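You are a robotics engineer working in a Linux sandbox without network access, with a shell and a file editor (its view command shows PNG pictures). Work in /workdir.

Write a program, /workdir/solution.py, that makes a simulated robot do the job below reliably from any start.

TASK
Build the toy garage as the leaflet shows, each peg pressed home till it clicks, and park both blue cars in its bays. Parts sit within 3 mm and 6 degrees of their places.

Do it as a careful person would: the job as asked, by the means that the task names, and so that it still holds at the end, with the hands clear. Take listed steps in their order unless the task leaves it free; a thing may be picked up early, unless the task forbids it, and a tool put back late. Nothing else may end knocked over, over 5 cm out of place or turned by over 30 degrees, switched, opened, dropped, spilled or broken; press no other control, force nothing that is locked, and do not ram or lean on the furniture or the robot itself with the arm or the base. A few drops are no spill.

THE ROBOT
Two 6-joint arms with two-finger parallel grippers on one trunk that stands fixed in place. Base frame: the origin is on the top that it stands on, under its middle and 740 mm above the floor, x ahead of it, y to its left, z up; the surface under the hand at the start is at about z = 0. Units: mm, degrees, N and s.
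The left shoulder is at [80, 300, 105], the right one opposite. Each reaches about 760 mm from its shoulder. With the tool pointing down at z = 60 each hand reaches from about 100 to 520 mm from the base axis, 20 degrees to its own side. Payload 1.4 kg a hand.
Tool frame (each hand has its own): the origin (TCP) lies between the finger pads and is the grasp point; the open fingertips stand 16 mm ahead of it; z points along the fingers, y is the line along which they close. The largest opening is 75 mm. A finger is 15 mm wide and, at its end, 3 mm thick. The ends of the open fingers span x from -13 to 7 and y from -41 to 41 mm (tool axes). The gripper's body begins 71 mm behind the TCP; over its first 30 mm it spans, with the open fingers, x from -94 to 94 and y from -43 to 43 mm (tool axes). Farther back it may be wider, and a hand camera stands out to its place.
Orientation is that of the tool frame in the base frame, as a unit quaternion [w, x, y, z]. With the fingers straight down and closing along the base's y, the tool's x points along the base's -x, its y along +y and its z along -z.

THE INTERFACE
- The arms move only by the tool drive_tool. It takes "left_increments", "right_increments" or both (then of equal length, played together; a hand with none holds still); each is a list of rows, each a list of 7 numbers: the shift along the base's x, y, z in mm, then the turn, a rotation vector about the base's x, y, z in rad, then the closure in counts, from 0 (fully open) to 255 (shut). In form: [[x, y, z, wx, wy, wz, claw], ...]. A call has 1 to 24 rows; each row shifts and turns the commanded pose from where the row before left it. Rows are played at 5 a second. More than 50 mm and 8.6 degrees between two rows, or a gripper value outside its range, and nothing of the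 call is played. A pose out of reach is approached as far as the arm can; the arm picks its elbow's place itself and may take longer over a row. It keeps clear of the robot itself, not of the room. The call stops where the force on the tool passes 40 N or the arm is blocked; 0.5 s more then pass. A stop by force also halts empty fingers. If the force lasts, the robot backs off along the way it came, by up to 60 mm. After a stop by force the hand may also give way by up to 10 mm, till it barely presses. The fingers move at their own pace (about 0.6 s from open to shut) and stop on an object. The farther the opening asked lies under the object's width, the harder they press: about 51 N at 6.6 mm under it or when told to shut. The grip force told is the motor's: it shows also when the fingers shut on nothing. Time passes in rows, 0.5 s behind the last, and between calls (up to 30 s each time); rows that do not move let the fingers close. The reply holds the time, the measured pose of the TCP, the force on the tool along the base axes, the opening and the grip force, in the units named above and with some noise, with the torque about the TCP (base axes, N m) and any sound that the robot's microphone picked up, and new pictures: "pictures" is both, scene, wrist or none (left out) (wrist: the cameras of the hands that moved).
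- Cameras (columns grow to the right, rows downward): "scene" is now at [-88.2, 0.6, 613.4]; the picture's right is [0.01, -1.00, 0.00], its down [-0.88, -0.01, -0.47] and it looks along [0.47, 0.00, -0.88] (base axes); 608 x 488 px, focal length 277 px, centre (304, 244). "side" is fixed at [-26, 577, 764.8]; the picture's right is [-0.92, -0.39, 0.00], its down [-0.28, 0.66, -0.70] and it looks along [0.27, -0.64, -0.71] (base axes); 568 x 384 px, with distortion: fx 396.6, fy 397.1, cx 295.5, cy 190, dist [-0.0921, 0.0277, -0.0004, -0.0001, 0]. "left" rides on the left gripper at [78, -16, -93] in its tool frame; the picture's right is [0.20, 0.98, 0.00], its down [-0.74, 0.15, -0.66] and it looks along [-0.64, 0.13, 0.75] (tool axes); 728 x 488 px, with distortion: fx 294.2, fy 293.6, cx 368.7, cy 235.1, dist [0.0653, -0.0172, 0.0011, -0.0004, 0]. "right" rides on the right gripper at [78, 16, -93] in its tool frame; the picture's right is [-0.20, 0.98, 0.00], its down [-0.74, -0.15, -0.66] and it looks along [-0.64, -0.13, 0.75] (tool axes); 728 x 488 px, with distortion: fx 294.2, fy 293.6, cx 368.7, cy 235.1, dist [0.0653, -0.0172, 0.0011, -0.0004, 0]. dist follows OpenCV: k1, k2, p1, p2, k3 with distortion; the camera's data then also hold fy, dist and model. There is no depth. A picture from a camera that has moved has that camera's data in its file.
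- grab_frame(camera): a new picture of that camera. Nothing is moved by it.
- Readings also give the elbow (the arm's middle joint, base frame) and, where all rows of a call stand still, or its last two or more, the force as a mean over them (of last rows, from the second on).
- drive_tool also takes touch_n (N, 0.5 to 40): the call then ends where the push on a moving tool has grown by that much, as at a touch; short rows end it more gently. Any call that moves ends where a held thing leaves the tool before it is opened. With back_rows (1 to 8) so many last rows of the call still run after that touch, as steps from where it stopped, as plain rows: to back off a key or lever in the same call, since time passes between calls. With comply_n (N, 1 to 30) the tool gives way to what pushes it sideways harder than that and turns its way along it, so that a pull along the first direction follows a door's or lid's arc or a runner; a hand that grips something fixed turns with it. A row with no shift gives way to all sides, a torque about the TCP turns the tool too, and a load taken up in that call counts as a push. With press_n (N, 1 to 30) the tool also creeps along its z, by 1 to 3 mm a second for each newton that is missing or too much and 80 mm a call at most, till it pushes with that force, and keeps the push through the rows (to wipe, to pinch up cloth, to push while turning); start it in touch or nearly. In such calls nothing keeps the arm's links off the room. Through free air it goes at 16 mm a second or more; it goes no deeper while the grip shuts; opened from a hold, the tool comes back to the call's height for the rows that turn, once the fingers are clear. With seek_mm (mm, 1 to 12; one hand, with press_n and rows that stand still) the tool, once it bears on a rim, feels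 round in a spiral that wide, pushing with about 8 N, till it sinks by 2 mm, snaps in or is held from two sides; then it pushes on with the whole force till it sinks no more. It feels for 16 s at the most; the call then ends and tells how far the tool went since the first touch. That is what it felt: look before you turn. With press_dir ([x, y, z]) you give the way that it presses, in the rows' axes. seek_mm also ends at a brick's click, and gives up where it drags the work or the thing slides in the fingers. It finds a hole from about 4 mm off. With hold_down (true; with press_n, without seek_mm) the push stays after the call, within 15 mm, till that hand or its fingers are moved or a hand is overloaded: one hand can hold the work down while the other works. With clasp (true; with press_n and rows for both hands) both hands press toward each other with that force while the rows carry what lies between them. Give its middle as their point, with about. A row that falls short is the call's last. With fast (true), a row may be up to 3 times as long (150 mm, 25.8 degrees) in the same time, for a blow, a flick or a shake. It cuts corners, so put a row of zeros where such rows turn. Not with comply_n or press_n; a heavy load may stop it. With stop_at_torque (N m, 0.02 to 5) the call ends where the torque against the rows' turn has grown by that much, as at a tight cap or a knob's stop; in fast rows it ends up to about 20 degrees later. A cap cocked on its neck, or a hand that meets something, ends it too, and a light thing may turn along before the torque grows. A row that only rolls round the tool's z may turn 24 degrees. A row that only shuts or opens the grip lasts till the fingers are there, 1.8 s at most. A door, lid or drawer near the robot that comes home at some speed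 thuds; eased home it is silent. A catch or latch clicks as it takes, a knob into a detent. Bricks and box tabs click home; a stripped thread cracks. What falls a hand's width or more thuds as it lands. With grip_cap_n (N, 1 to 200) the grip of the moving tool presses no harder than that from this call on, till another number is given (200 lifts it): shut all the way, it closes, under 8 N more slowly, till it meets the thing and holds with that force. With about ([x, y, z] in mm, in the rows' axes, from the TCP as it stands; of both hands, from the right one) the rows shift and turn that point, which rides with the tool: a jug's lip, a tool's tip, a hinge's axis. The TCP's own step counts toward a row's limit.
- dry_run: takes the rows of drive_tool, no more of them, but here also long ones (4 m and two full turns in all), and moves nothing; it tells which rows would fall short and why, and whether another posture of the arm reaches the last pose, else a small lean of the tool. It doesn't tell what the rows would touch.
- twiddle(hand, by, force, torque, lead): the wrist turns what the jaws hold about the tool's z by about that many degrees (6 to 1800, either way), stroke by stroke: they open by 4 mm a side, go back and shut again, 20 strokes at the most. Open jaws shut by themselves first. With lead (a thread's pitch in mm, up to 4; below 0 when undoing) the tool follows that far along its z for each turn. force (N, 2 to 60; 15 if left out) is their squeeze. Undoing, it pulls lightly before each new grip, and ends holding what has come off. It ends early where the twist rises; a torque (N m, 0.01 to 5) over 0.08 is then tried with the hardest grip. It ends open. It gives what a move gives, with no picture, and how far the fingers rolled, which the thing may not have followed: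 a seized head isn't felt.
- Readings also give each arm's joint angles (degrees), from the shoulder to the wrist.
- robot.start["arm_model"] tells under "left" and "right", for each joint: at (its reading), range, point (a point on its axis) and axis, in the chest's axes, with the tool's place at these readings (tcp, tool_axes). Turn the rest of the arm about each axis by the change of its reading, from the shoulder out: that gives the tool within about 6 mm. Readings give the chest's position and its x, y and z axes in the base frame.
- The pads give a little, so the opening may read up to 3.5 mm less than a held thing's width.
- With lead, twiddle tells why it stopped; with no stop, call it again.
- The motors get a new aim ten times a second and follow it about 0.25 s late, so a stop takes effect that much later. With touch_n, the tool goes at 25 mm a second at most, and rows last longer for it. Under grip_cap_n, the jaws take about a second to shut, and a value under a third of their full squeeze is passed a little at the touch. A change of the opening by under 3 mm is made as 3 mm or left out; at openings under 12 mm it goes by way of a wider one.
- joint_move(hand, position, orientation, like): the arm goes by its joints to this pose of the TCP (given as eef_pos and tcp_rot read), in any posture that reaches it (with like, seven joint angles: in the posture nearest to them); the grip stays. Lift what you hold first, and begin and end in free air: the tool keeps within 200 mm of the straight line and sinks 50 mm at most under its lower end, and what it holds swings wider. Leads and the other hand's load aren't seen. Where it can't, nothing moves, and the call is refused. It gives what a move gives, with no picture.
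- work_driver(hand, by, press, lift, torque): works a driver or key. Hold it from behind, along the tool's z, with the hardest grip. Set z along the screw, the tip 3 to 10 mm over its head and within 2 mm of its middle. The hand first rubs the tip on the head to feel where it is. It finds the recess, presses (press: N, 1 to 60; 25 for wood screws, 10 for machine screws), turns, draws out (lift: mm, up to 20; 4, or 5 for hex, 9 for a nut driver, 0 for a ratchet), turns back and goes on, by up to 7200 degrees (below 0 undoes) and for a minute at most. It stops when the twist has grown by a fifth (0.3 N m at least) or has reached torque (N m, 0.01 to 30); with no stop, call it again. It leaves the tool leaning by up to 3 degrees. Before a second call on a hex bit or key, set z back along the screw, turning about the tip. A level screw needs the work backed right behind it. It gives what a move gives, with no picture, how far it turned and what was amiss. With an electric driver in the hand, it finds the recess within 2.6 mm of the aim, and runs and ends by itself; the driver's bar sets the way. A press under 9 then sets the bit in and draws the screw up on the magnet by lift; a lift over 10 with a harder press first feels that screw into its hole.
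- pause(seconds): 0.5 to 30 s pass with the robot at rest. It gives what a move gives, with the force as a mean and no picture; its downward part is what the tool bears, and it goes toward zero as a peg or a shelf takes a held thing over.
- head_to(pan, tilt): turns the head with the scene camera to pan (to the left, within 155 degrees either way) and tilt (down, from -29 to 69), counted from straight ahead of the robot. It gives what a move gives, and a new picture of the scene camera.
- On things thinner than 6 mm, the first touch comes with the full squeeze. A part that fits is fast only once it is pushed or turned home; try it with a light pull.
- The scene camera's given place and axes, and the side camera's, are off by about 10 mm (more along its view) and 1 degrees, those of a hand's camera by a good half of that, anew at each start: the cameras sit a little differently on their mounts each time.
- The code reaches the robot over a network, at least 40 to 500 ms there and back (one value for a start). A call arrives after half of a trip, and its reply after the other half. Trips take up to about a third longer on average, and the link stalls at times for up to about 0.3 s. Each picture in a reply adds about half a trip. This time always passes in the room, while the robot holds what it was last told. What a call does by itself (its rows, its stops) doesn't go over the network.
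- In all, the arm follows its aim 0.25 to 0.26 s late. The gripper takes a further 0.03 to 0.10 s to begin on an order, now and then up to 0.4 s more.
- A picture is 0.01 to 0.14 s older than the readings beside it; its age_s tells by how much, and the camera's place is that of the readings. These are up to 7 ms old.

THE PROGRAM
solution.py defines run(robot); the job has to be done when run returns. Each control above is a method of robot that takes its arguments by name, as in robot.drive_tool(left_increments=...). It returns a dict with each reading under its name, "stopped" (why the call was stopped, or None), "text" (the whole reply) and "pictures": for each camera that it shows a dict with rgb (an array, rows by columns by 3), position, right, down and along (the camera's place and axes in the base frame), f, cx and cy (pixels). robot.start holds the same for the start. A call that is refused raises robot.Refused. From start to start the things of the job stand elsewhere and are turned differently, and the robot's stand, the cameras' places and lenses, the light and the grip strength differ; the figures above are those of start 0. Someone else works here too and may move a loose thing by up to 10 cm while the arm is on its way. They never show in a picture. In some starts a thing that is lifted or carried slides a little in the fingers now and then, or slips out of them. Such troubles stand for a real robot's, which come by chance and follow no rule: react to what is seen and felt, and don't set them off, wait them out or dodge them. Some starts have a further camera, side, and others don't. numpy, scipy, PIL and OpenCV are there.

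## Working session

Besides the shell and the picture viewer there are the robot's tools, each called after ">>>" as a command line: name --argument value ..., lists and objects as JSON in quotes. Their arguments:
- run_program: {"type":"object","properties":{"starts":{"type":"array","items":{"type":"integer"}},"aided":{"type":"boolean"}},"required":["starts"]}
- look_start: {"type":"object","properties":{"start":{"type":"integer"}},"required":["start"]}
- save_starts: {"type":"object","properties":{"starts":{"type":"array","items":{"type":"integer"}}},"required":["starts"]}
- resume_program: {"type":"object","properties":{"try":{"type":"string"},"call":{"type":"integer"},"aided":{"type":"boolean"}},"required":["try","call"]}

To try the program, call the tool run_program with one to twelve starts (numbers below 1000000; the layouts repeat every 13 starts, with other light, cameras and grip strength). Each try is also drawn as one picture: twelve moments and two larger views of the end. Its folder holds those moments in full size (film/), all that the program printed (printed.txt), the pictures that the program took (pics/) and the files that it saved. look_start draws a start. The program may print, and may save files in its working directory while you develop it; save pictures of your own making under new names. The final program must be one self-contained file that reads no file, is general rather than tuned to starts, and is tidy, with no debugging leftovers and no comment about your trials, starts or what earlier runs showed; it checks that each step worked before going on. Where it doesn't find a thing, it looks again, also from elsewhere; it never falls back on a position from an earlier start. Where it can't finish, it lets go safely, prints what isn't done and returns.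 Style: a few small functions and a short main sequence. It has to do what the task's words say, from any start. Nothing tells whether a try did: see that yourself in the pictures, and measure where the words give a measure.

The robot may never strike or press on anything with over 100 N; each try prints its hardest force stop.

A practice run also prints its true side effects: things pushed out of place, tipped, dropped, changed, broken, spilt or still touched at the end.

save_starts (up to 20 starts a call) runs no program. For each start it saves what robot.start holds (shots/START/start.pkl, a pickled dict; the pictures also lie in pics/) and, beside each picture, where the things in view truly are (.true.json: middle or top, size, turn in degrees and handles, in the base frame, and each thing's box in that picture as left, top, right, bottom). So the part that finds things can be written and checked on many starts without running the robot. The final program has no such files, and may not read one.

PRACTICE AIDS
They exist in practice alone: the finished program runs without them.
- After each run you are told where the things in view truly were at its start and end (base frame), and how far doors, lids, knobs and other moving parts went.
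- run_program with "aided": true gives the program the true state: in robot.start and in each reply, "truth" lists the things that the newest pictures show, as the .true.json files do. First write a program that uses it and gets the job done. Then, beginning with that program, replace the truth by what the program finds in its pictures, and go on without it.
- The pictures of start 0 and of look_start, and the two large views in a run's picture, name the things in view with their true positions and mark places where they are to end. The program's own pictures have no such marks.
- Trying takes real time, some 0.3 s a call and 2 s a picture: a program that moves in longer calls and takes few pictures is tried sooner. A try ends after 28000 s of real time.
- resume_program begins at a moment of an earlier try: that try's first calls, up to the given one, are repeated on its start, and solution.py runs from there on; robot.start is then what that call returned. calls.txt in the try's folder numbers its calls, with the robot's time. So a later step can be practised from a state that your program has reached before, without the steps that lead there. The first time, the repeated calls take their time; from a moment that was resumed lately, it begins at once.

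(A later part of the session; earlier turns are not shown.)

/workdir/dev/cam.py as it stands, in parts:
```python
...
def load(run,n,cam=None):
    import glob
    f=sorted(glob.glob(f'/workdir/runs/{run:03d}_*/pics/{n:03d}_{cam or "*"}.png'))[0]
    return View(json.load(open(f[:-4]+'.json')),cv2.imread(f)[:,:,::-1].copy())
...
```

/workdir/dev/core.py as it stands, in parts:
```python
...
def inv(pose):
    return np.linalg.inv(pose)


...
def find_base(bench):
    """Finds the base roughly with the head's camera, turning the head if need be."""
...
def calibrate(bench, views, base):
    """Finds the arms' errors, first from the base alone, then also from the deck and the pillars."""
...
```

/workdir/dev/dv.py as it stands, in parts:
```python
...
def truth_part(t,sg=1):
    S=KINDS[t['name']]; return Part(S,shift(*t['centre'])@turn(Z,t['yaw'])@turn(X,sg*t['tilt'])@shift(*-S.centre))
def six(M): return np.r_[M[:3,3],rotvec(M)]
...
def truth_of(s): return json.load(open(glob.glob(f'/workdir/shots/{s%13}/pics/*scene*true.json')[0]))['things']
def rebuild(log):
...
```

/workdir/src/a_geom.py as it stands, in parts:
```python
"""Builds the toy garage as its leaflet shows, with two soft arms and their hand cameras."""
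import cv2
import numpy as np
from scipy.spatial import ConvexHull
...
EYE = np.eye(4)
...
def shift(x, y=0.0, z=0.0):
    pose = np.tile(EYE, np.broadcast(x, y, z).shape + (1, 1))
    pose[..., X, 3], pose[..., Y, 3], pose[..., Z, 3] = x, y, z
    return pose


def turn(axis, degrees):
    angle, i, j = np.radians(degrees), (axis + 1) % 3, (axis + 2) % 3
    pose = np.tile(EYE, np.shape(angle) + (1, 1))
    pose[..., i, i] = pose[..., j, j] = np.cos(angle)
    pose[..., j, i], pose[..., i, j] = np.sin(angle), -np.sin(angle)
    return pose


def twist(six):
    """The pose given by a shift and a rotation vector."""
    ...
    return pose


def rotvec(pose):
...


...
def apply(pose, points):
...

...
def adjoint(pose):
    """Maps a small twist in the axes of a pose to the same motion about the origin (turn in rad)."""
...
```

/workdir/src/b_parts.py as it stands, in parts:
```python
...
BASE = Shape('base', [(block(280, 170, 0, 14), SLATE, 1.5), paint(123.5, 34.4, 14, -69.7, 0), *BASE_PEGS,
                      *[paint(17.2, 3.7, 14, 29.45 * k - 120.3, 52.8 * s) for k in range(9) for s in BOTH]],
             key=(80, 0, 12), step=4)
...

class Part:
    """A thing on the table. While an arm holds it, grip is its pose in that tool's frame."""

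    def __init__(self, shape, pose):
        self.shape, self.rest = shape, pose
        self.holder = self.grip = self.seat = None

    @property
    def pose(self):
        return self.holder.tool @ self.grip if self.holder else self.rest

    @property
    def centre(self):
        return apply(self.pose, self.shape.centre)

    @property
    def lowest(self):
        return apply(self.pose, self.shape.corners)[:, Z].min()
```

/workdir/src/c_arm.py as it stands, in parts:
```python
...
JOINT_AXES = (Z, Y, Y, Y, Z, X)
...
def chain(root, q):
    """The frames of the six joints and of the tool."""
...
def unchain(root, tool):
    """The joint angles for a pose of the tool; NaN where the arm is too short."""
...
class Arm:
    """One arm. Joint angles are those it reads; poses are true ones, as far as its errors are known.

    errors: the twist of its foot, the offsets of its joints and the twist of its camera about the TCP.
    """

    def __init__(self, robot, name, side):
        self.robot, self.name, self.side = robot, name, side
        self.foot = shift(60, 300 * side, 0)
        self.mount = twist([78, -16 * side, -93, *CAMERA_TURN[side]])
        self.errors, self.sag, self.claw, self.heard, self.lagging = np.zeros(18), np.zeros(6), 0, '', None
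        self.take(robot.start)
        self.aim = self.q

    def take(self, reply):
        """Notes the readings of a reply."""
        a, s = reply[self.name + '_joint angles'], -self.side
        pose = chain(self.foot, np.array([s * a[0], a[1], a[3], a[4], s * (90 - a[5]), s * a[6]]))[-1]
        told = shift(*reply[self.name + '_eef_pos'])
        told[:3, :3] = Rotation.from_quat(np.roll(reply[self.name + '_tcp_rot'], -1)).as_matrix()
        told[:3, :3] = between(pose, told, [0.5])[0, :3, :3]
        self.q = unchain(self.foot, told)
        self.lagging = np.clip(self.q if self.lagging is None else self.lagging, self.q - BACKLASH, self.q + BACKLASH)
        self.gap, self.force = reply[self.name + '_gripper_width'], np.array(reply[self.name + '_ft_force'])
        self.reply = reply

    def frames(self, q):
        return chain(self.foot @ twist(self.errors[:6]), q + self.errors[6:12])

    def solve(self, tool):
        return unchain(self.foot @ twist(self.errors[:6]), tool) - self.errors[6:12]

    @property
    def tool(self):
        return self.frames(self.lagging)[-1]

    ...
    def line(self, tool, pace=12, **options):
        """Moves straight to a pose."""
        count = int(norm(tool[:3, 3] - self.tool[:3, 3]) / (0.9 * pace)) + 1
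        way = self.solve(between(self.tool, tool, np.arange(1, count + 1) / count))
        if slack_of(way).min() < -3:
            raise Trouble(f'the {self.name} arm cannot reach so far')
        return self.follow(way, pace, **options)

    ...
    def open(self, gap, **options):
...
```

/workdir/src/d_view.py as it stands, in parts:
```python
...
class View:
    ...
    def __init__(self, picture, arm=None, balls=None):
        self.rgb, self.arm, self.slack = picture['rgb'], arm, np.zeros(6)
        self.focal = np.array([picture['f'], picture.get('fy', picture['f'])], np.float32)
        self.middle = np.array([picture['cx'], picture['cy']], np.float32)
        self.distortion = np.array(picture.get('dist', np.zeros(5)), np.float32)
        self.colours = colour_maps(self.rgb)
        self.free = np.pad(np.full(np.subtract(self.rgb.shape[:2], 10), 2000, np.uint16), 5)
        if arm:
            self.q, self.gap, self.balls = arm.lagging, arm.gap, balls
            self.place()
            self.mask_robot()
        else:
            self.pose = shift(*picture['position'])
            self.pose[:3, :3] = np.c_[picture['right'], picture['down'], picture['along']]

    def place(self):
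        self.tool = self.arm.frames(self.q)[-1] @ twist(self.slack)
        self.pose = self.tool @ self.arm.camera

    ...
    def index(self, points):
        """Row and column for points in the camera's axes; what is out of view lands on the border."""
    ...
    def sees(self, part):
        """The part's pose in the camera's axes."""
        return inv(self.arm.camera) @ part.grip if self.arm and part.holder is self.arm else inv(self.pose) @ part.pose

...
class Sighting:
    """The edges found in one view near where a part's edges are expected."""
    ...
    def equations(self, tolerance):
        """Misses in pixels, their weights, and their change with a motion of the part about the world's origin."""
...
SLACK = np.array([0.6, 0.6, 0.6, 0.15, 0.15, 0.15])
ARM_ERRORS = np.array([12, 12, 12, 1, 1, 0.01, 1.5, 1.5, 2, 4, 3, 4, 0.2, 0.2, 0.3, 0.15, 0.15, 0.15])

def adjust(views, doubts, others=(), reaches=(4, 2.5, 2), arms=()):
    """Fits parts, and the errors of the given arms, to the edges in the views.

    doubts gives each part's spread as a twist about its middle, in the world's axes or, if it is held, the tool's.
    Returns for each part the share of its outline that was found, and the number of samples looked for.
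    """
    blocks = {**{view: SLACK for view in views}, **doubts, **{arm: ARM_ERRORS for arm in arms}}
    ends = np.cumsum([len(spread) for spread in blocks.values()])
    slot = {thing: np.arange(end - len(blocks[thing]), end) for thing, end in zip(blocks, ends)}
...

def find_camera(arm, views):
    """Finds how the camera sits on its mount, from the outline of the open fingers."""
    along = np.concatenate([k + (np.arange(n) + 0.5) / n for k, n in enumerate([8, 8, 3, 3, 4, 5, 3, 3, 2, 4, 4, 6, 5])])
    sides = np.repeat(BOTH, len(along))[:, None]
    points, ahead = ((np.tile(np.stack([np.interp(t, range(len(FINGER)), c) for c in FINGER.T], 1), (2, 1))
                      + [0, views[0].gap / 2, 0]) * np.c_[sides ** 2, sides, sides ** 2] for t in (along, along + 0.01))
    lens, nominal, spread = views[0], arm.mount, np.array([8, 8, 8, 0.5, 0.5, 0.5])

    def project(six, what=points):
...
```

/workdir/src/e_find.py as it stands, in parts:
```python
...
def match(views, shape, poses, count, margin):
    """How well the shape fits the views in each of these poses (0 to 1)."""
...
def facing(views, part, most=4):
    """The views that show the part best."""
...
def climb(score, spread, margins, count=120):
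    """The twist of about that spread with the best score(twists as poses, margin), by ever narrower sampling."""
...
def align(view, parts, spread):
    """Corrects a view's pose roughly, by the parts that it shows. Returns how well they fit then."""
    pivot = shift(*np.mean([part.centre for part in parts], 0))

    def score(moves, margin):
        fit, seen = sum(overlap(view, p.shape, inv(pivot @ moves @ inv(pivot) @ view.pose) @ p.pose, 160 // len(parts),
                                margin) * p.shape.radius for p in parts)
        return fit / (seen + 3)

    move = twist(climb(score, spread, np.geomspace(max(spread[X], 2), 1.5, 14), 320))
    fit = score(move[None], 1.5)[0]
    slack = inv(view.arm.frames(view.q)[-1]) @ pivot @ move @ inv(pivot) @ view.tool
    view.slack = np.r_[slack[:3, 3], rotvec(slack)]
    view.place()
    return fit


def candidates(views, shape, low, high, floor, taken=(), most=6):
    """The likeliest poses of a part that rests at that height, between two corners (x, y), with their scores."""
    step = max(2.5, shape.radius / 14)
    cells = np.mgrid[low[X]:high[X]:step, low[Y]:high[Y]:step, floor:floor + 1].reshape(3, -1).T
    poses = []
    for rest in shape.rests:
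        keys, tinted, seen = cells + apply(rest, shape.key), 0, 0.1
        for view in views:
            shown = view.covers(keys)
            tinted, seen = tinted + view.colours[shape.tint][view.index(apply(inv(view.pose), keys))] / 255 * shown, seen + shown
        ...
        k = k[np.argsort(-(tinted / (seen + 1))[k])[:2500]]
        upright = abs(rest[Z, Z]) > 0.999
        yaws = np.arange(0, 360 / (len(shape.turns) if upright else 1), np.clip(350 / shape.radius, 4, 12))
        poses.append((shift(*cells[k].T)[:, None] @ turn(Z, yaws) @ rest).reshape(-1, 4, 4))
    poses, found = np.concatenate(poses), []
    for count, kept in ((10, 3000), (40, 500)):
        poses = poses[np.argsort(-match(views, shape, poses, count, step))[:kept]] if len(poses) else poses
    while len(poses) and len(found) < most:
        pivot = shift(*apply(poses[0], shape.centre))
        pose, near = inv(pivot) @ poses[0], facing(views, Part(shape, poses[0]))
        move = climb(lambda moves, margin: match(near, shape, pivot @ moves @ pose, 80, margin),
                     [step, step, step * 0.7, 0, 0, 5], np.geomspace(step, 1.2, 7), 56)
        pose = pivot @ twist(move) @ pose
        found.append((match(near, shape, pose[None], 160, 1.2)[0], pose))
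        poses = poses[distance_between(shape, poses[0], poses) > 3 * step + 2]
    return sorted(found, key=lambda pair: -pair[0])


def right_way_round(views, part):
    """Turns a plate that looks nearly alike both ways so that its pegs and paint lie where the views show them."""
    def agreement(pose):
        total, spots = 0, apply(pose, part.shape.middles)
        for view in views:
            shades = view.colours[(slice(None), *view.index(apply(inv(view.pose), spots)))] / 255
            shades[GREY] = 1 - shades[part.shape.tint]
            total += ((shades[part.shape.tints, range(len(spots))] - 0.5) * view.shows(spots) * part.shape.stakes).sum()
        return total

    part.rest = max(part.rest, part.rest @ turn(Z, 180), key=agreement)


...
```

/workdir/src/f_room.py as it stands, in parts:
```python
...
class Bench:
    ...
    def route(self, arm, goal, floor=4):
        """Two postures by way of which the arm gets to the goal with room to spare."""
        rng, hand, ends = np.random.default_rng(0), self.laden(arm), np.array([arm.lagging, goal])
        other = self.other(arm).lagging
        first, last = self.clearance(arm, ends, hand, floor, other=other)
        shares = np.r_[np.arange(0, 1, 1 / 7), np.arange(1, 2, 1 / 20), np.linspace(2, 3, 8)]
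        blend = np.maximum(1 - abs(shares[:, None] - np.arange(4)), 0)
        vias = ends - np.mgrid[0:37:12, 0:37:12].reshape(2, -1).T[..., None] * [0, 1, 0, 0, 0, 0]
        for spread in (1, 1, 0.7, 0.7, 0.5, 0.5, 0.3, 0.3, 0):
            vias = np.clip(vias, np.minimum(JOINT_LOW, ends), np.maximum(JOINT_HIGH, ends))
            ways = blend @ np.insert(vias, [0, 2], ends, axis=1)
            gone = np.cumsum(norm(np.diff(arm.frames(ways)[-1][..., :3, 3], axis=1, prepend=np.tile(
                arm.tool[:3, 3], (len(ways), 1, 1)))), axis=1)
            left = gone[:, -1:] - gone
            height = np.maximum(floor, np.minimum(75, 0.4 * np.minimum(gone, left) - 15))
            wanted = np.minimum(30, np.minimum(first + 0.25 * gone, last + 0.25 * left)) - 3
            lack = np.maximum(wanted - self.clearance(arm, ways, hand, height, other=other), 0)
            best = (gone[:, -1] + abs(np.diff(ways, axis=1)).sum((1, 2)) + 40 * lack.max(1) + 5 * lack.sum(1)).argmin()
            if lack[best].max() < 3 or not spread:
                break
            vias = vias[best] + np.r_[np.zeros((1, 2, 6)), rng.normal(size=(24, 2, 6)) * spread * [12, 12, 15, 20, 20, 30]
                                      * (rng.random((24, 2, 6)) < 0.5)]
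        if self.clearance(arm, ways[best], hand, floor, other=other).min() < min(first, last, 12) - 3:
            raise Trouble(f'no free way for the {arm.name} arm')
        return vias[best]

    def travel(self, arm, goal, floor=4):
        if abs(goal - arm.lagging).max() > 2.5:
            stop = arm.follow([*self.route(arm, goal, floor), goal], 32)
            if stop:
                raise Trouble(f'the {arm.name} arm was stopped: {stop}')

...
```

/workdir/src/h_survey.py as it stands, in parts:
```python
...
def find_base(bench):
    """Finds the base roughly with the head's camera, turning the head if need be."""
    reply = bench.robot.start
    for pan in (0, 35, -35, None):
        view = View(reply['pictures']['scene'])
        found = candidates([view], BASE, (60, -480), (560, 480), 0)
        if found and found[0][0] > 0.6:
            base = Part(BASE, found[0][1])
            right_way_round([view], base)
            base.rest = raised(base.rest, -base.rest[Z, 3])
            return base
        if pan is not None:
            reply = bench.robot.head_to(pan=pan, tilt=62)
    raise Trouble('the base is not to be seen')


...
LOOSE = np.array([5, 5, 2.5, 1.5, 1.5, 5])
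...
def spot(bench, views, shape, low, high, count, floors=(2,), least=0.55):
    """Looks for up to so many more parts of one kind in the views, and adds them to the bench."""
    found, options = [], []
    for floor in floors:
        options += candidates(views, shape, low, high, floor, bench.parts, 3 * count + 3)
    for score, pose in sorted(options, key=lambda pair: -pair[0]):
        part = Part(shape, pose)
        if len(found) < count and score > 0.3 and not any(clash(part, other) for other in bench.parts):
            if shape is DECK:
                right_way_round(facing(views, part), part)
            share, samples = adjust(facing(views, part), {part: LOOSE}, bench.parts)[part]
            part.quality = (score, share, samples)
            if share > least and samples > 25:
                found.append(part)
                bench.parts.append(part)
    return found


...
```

View /workdir/tmp/m9s.png

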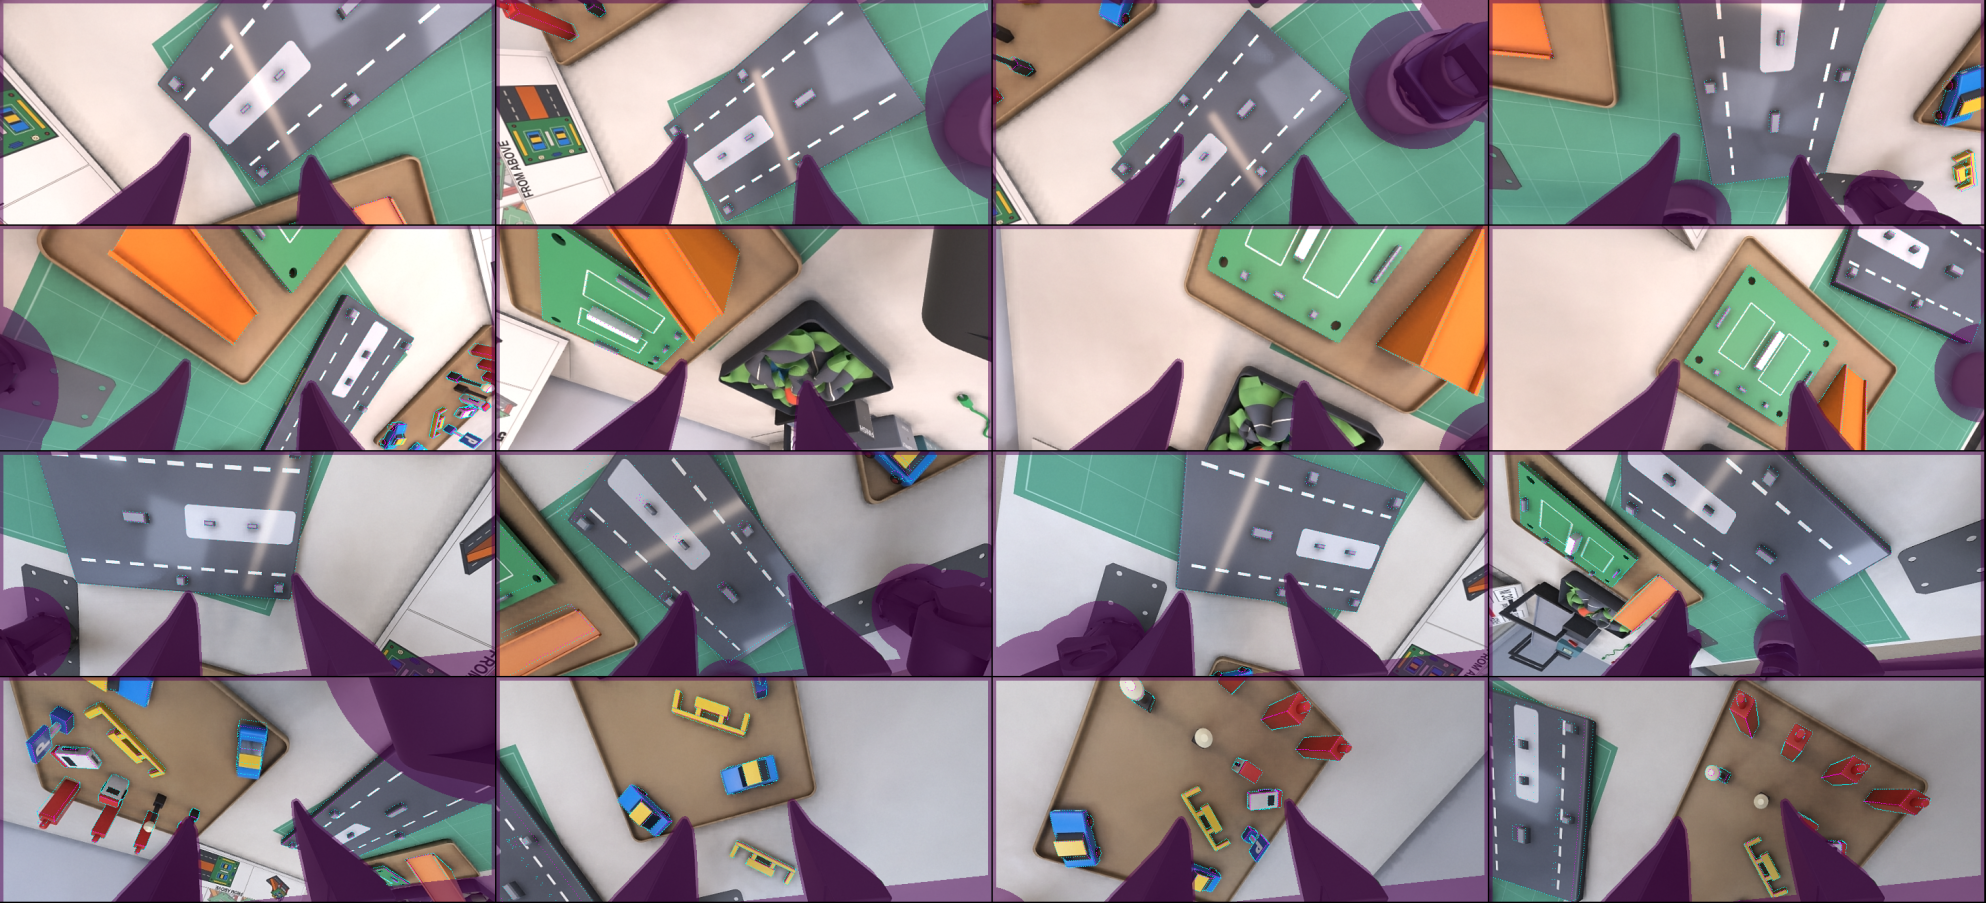

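```bash
cd /workdir/dev; cat > u6.py <<'E'
from dv import *
for s in map(int,sys.argv[1:]):
    log=pickle.load(open(f'../runs/010_start{s}/log.pkl','rb')); bench,views=rebuild(log); t=time.time()
    base=find_base(bench); bench.parts.append(base); T=truth_of(s)
    print('scene base err',six(inv(truth_part(T[0]).pose)@base.pose))
    whole=calibrate(bench,views,base)
    print('base err',six(inv(truth_part(T[0]).pose)@base.pose))
    for a in bench.arms: print(a.errors)
    # now with truth parts
    P=[truth_part(t) for t in T if t['tilt']<5]
    M=base.pose@inv(P[0].pose)
    for p in P: p.rest=M@p.rest
    for v in views:
        sl=v.slack.copy()
        sh=[Sighting(v,p,bench.parts,2) for p in bench.parts]
        print(v.arm.name,v.q.round(0),(v.q-0).round(0)[:0],v in whole,sl,[f'{x.hits}/{x.count}' for x in sh if x.count])
E
python u6.py 9 12
```

```text
scene base err [-3.12  4.01  0.    0.   -0.   -0.24]
base err [-1.16 -0.2  -0.   -0.   -0.   -0.54]
[-2.95  5.25 -7.47  0.15 -0.53 -0.   -0.4   0.42 -1.84 -0.14 -0.65 -2.08 -0.13 -0.21 -0.21 -0.07 -0.17  0.09]
[ 2.69 -6.3  -1.14 -0.87 -0.01 -0.   -0.72 -0.01 -0.18  1.2   0.79  3.24  0.    0.28 -0.29 -0.06  0.05 -0.12]
left [-41.  24.  79.  71. -18. -88.] [] True [ 1.19  0.04  0.1  -0.18  0.06  0.09] ['268/281', '92/106']
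left [ -49.    1.  105.   49.  -21. -106.] [] True [-0.45  0.21 -0.36  0.19 -0.15 -0.12] ['348/371', '52/52', '75/96']
left [-43.   7. 105.  57. -39. -89.] [] True [-0.4  -1.3  -0.94 -0.18 -0.06 -0.34] ['315/369', '17/17']
left [-75.  11.  91.  72.   3. 107.] [] True [-0.    0.28 -0.04 -0.01  0.08  0.16] ['225/234']
left [-76. -28. 127.  70.  21.  79.] [] True [-0.73 -0.91  0.32 -0.08 -0.05  0.12] ['296/310', '36/53', '40/50', '22/25', '37/37', '8/22']
left [-20. -35. 123.  78.  14. -44.] [] False [-0.22 -0.38  0.22  0.1  -0.05  0.05] ['273/337']
left [ 14.  -4. 107.  66. -16. -86.] [] False [-0.22  0.45 -0.22  0.01 -0.04  0.07] ['130/190']
left [  11.   13.   93.   75.  -36. -101.] [] False [-0.34 -0.33  0.1   0.07  0.04  0.04] ['218/221', '274/341']
right [20.  9. 97. 75. 19. 78.] [] True [ 0.34  2.1  -0.68  0.06 -0.07  0.16] ['277/294']
right [ 74. -14. 116.  78. -16. -93.] [] True [-2.73  1.5  -0.87 -0.01 -0.37 -0.67] ['172/336', '22/41']
right [ 25. -40. 131.  76.  20.  75.] [] True [-0.86  0.81  0.25 -0.18 -0.29  0.46] ['337/369', '17/17']
right [ 56. -31. 125.  63.   7. -93.] [] True [ 1.69 -0.54 -0.03  0.08  0.37  0.13] ['284/324', '309/358']
right [-11. -40. 125.  77.  10. -60.] [] True [ 1.3   0.02 -1.56 -0.08  0.06  0.78] ['203/238', '60/85', '12/14', '110/117', '112/118', '54/117']
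right [-88. -36. 136.  72.  30.  96.] [] False [-0.2   0.23  0.55 -0.21  0.14 -0.16] ['53/105']
right [-34. -11. 117.  54.   9.  98.] [] False [ 0.58 -0.85  1.02  0.03  0.23  0.02] ['0/29', '119/124', '38/38', '111/115']
right [-33.  -3. 112.  62.  28. 107.] [] False [-0.08 -0.76  0.14  0.25 -0.01 -0.84] ['80/272', '108/121', '112/121', '112/120', '112/117']
scene base err [-3.29  2.8   0.    0.    0.    0.5 ]
base err [ 3.23  2.76 -0.   -0.   -0.    0.11]
[-2.77  0.77  4.22 -0.1  -1.04 -0.   -0.68  1.17  0.88 -1.92  1.32 -2.16  0.19 -0.09 -0.2   0.1  -0.08  0.04]
[ 5.92  0.77 -4.81 -0.39 -0.93  0.    0.29  0.67 -0.69  2.13 -2.32 -4.83  0.02  0.04 -0.03  0.07 -0.   -0.03]
left [ -38.   27.   75.   57.  -25. -107.] [] True [-1.11  0.3   1.56  0.08  0.25  0.16] ['249/260', '41/51']
left [-71.  31.  63.  58.  18. -89.] [] True [ 1.85  0.01 -0.5   0.04  0.31  0.26] ['199/295', '29/51', '59/59', '114/114', '103/118']
left [-75.  38.  48.  73.   6.  86.] [] False [ 0.3  -0.11 -0.33 -0.07  0.19  0.17] ['178/189', '108/109', '63/63', '104/113', '64/65']
left [-49.  40.  52.  78. -17. -96.] [] True [-0.53 -1.53 -1.43 -0.08 -0.44 -0.21] ['256/283', '31/31']
left [-36.   8.  94.  75. -14. -88.] [] False [ 0.14  0.45 -0.49  0.14 -0.07 -0.12] ['53/67', '194/219']
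left [  2. -44. 129.  76. -18. -76.] [] False [ 0.36  0.26 -0.18  0.   -0.08 -0.16] ['119/153', '0/79', '0/49', '0/87']
left [-44.   5.  97.  71.  20.  95.] [] False [-0.1  -0.34  0.06 -0.08  0.04  0.06] ['20/20', '249/345']
left [-50.   6.  99.  55.  16. 104.] [] False [ 0.76  0.15  0.51  0.07 -0.29 -0.13] ['151/163', '220/298', '71/79', '111/115', '77/80', '74/74']
right [ 42.   9.  97.  62.  19. 102.] [] False [ 0.5  -0.96 -0.55  0.12 -0.11  0.  ] ['157/171', '224/290']
right [ 32.  34.  61.  74.  16. 104.] [] False [ 0.44  1.65 -0.18  0.23 -0.16  0.2 ] ['188/223', '144/217']
right [ 49.  12.  92.  77. -20. -72.] [] True [ 0.18 -0.21 -0.83  0.03 -0.1  -0.09] ['293/311', '110/111']
right [  35.  -23.  120.   70.  -13. -106.] [] True [ 0.07  0.23  0.25  0.16 -0.05 -0.11] ['375/389', '232/265']
right [ -6. -33. 123.  78.  21. -56.] [] True [ 0.1  -0.01 -0.12 -0.02  0.13  0.1 ] ['376/394', '213/243', '21/27']
right [-16. -10. 118.  79.  33.  70.] [] True [-0.64  0.22  0.81 -0.02  0.03  0.08] ['307/333']
right [-66. -38. 130.  74.  21.  65.] [] False [-0.22 -1.68 -1.2   0.06  0.04  0.14] ['43/48', '36/44', '68/68']
right [-64.  -1. 103.  71.   4.  95.] [] False [0. 0. 0. 0. 0. 0.] []
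right [-64.  21.  82.  73.  33.  72.] [] False [ 0.37  1.02 -0.34 -0.36  0.21 -0.18] ['79/79', '7/7', '112/117']
right [-30. -10. 114.  53.   8. 100.] [] False [-0.58  0.12  2.03 -0.13  0.01 -0.17] ['47/53', '115/118', '92/118', '117/118', '97/97']
```

```bash
cd /workdir/src; python - <<'E'
import re
def sub(f,a,b,n=1):
    s=open(f).read(); assert s.count(a)>=1,(f,a); 
    if n==1: assert s.count(a)==1,(f,a,s.count(a))
    open(f,'w').write(s.replace(a,b))
s=open('b_parts.py').read()
i=s.index('class Part:')
s=s[:i]+'''class Part:
    """A thing whose place is given in the frame of its carrier: the table (None), an arm's tool or the base."""

    def __init__(self, shape, place, carrier=None):
        self.shape, self.place, self.carrier = shape, place, carrier

    def attach(self, carrier):
        self.place, self.carrier = inv(carrier.pose) @ self.pose if carrier else self.pose, carrier

    @property
    def pose(self):
        return self.carrier.pose @ self.place if self.carrier else self.place

    @property
    def centre(self):
        return apply(self.pose, self.shape.centre)

    @property
    def lowest(self):
        return apply(self.pose, self.shape.corners)[:, Z].min()


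'''
open('b_parts.py','w').write(s)
# arm
s=open('c_arm.py').read()
s=s.replace('self.tool','self.pose').replace('def tool(self)','def pose(self)')
s=s.replace("return chain(self.foot @ twist(self.errors[:6]), q","return chain(self.drift @ self.foot @ twist(self.errors[:6]), q")
s=s.replace("return unchain(self.foot @ twist(self.errors[:6]), tool)","return unchain(self.drift @ self.foot @ twist(self.errors[:6]), tool)")
s=s.replace("""    errors: the twist of its foot, the offsets of its joints and the twist of its camera about the TCP.
""","""    errors: the twist of its foot, the offsets of its joints and the twist of its camera about the TCP;
    drift: a further correction, which holds only near the present posture.
""")
s=s.replace("""        self.errors, self.sag, self.claw, self.heard, self.lagging = np.zeros(18), np.zeros(6), 0, '', None
""","""        self.errors, self.drift, self.sag = np.zeros(18), EYE, np.zeros(6)
        self.claw, self.heard, self.lagging = 0, '', None
""")
s=s.replace("        self.reply = reply\n","        self.reply = reply  #dbg\n")
open('c_arm.py','w').write(s)
sub('d_view.py',"return inv(self.arm.camera) @ part.grip if self.arm and part.holder is self.arm else inv(self.pose) @ part.pose",
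 "return inv(self.arm.camera) @ part.place if self.arm and part.carrier is self.arm else inv(self.pose) @ part.pose")
s=open('d_view.py').read()
i=s.index('def adjust('); j=s.index('def find_camera')
s=s[:i]+'''def adjust(views, doubts, others=(), reaches=(4, 2.5, 2), arms=(), slack=SLACK):
    """Fits parts, the views' slack and the errors of the given arms to the edges in the views.

    doubts gives each part's spread as a twist about its middle, in its carrier's axes.
    Returns for each part the share of its outline that was found, and the number of samples looked for.
    """
    blocks = {**{view: slack for view in views}, **doubts, **{arm: ARM_ERRORS for arm in arms}}
    ends = np.cumsum([len(spread) for spread in blocks.values()])
    slot = {thing: np.arange(end - len(blocks[thing]), end) for thing, end in zip(blocks, ends)}
    prior = np.concatenate(list(blocks.values())).astype(float) ** -2
    state = np.concatenate([v.slack for v in views] + [np.zeros(6 * len(doubts))] + [arm.errors for arm in arms])
    expected = 0 * state if arms else state
    first = {part: part.place for part in doubts}
    pivot = {part: shift(*apply(first[part], part.shape.centre)) for part in doubts}

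    def motions(view, part):
        links = {}
        for moved in (thing for thing in (part, part.carrier) if thing in doubts):
            frame = view.tool if moved.carrier is view.arm else moved.pose @ inv(moved.place)
            links[moved] = adjoint(frame @ pivot[moved] @ shift(*state[slot[moved]][:3]))
        if part.carrier is not view.arm:
            links[view] = -adjoint(view.tool)
            if view.arm in arms:
                joints = [adjoint(f)[:, 3 + axis] for f, axis in zip(view.arm.frames(view.q), JOINT_AXES)]
                links[view.arm] = np.c_[-adjoint(view.arm.foot), -np.array(joints).T, links[view]]
        return np.concatenate([slot[thing] for thing in links]), np.hstack(list(links.values()))

    for reach in reaches:
        sightings = [s for s in (Sighting(v, p, others, reach) for v in views for p in doubts) if s.count]
        for tolerance in (reach / 2, reach / 3, max(reach / 5, 0.5)):
            matrix, pull = np.diag(prior), prior * (state - expected)
            for sighting in sightings:
                misses, weights, slopes = sighting.equations(tolerance)
                k, links = motions(sighting.view, sighting.part)
                matrix[np.ix_(k, k)] += links.T @ (slopes.T * weights @ slopes) @ links
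                pull[k] += links.T @ (slopes.T * weights @ misses)
            state = state - np.linalg.solve(matrix, pull)
            for arm in arms:
                arm.errors = state[slot[arm]]
            for view in views:
                view.place(state[slot[view]])
            for part in doubts:
                part.place = pivot[part] @ twist(state[slot[part]]) @ inv(pivot[part]) @ first[part]
    tally = {part: np.sum([(s.hits, s.count) for s in sightings if s.part is part] + [(0, 0)], 0) for part in doubts}
    return {part: (hits / max(count, 1), count) for part, (hits, count) in tally.items()}


'''+s[j:]
s=s.replace('''    def place(self):
        self.tool = self.arm.frames(self.q)[-1] @ twist(self.slack)
''','''    def place(self, slack=(0, 0, 0, 0, 0, 0)):
        self.slack, self.tool = slack, self.arm.frames(self.q)[-1] @ twist(slack)
''').replace("self.rgb, self.arm, self.slack = picture['rgb'], arm, np.zeros(6)","self.rgb, self.arm = picture['rgb'], arm")
open('d_view.py','w').write(s)
sub('e_find.py','''    view.slack = np.r_[slack[:3, 3], rotvec(slack)]
    view.place()
    return fit
''','''    view.place(np.r_[slack[:3, 3], rotvec(slack)])
    return fit


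def snap(views, part, spread, margin):
    """Moves a part roughly onto its colours in the views."""
    pivot = shift(*apply(part.place, part.shape.centre))
    frame, local = part.pose @ inv(part.place) @ pivot, inv(pivot) @ part.place
    move = climb(lambda moves, width: match(views, part.shape, frame @ moves @ local, 80, width),
                 spread, np.geomspace(margin, 1.2, 7), 56)
    part.place = pivot @ twist(move) @ local
''')
sub('e_find.py','''        pivot = shift(*apply(poses[0], shape.centre))
        pose, near = inv(pivot) @ poses[0], facing(views, Part(shape, poses[0]))
        move = climb(lambda moves, margin: match(near, shape, pivot @ moves @ pose, 80, margin),
                     [step, step, step * 0.7, 0, 0, 5], np.geomspace(step, 1.2, 7), 56)
        pose = pivot @ twist(move) @ pose
        found.append((match(near, shape, pose[None], 160, 1.2)[0], pose))
''','''        part = Part(shape, poses[0])
        near = facing(views, part)
        snap(near, part, [step, step, step * 0.7, 0, 0, 5], step)
        found.append((match(near, shape, part.pose[None], 160, 1.2)[0], part))
''')
sub('e_find.py','"""The likeliest poses of a part that rests at that height, between two corners (x, y), with their scores."""','"""The likeliest parts of a kind that rest at that height, between two corners (x, y), with their scores."""')
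sub('e_find.py',"part.rest = max(part.rest, part.rest @ turn(Z, 180), key=agreement)","part.place = max(part.place, part.place @ turn(Z, 180), key=agreement)")
s=open('f_room.py').read()
s=s.replace('part.holder','part.carrier').replace('part.grip','part.place').replace('arm.tool','arm.pose')
s=s.replace('''        if abs(goal - arm.lagging).max() > 2.5:
''','''        if abs(goal - arm.lagging).max() > 2.5:
            arm.drift = EYE
''')
open('f_room.py','w').write(s)
s=open('g_plan.py').read()
s=s.replace('part.holder','part.carrier').replace('part.grip','part.place')
open('g_plan.py','w').write(s)
s=open('h_survey.py').read()
s=s.replace("base = Part(BASE, found[0][1])","base = found[0][1]").replace("base.rest","base.place")
s=s.replace('''    for score, pose in sorted(options, key=lambda pair: -pair[0]):
        part = Part(shape, pose)
''','''    for score, part in sorted(options, key=lambda pair: -pair[0]):
''').replace('''            share, samples = adjust(facing(views, part), {part: LOOSE}, bench.parts)[part]
            part.quality = (score, share, samples)
''','''            share, samples = adjust([copy.copy(view) for view in facing(views, part)], {part: LOOSE}, bench.parts)[part]
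            part.quality = (score, share, samples)  #dbg
''')
open('h_survey.py','w').write(s)
sub('a_geom.py','import cv2\n','import copy\n\nimport cv2\n')
E
grep -n "holder\|\.rest\b\|\.grip\b" *.py; cd ..; cat runs/010_start0/calls.txt | head -8; ls runs/010_start0 runs/010_start0/pics | head -20; python - <<'E'
import pickle
log=pickle.load(open('/workdir/runs/010_start0/log.pkl','rb'))
print(log[1][2]['text']); print([k for k in log[1][2]]); 
for n,k,r in log:
    if n=='grab_frame': print({a:(b if a!='rgb' else b.shape) for a,b in list(r['pictures'].values())[0].items()}); print(r['text']); print(list(r)); 
    if n=='grab_frame':
        import cv2,glob,numpy as np
        f=sorted(glob.glob('/workdir/runs/010_start0/pics/*left.png'))
        print([(x[-12:],np.abs(cv2.imread(x)[:,:,::-1].astype(int)-r['pictures']['left']['rgb']).max()) for x in f[:3]]); break
E
```

```text
1 3.8 s drive_tool
2 7.4 s drive_tool
3 12.9 s drive_tool
4 13.7 s drive_tool
5 13.8 s grab_frame
6 19.3 s drive_tool
7 20.4 s drive_tool
8 20.5 s grab_frame
runs/010_start0:
calls.txt
film
film.png
log.pkl
out.txt
pics
printed.txt
solution.py

runs/010_start0/pics:
000_left.json
000_left.png
000_right.json
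000_right.png
000_scene.json
000_scene.png
000_side.json
000_side.png
007_left.json
clock: 3.8
left_eef_pos: [218.4, 490.3, 322.6]
left_tcp_rot: [0.45, -0.368, 0.785, 0.215]
left_ft_force: [0.4, -0.4, 0.6]
left_wrist_torque: [-0.01, 0.02, 0.01]
left_gripper_width: 75.0
left_grip_force: 0.2
left_joint angles: [-49.7, -35.2, 0.0, 99.3, 56.1, 90.8, 0.1]
left_elbow: [-25.9, 199.1, 320.9]
right_eef_pos: [398.6, -293.6, 125.1]
right_tcp_rot: [-0.003, 0.003, 1.0, 0.006]
right_ft_force: [0.5, -0.7, -0.4]
right_wrist_torque: [-0.01, -0.01, -0.03]
right_gripper_width: 75.0
right_grip_force: 0.1
right_joint angles: [0.6, 25.2, 0.0, 73.7, 81.4, 89.3, 0.9]
right_elbow: [193.1, -299.0, 344.0]
left joints allow a turn about the tool's z of: [120.0, -120.0]
chest position: [-0.0, 0.0, 104.9]
chest axes: [[1.0, 0.0, 0.0], [0.0, 1.0, 0.0], [0.0, 0.0, 1.0]]
head pan, tilt: [0.5, 61.7]
['stopped', 'text', 'clock', 'left_eef_pos', 'left_tcp_rot', 'left_ft_force', 'left_wrist_torque', 'left_gripper_width', 'left_grip_force', 'left_joint angles', 'left_elbow', 'right_eef_pos', 'right_tcp_rot', 'right_ft_force', 'right_wrist_torque', 'right_gripper_width', 'right_grip_force', 'right_joint angles', 'right_elbow', "left joints allow a turn about the tool's z of", 'chest position', 'chest axes', 'head pan, tilt', 'pictures']
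{'position': array([181.8, -51.5, 254.1]), 'right': array([-0.8497,  0.5206, -0.0831]), 'down': array([0.4582, 0.8073, 0.372 ]), 'along': array([ 0.2607,  0.278 , -0.9245]), 'f': 294.2, 'cx': 368.7, 'cy': 235.1, 'fy': 293.6, 'dist': array([ 0.0653, -0.0172,  0.0011, -0.0004,  0.    ]), 'model': 'radial', 'age_s': 0.034, 'rgb': (488, 728, 3)}
taken
['stopped', 'text', 'taken', 'pictures']
[('000_left.png', np.int64(204)), ('007_left.png', np.int64(0)), ('011_left.png', np.int64(224))]
```

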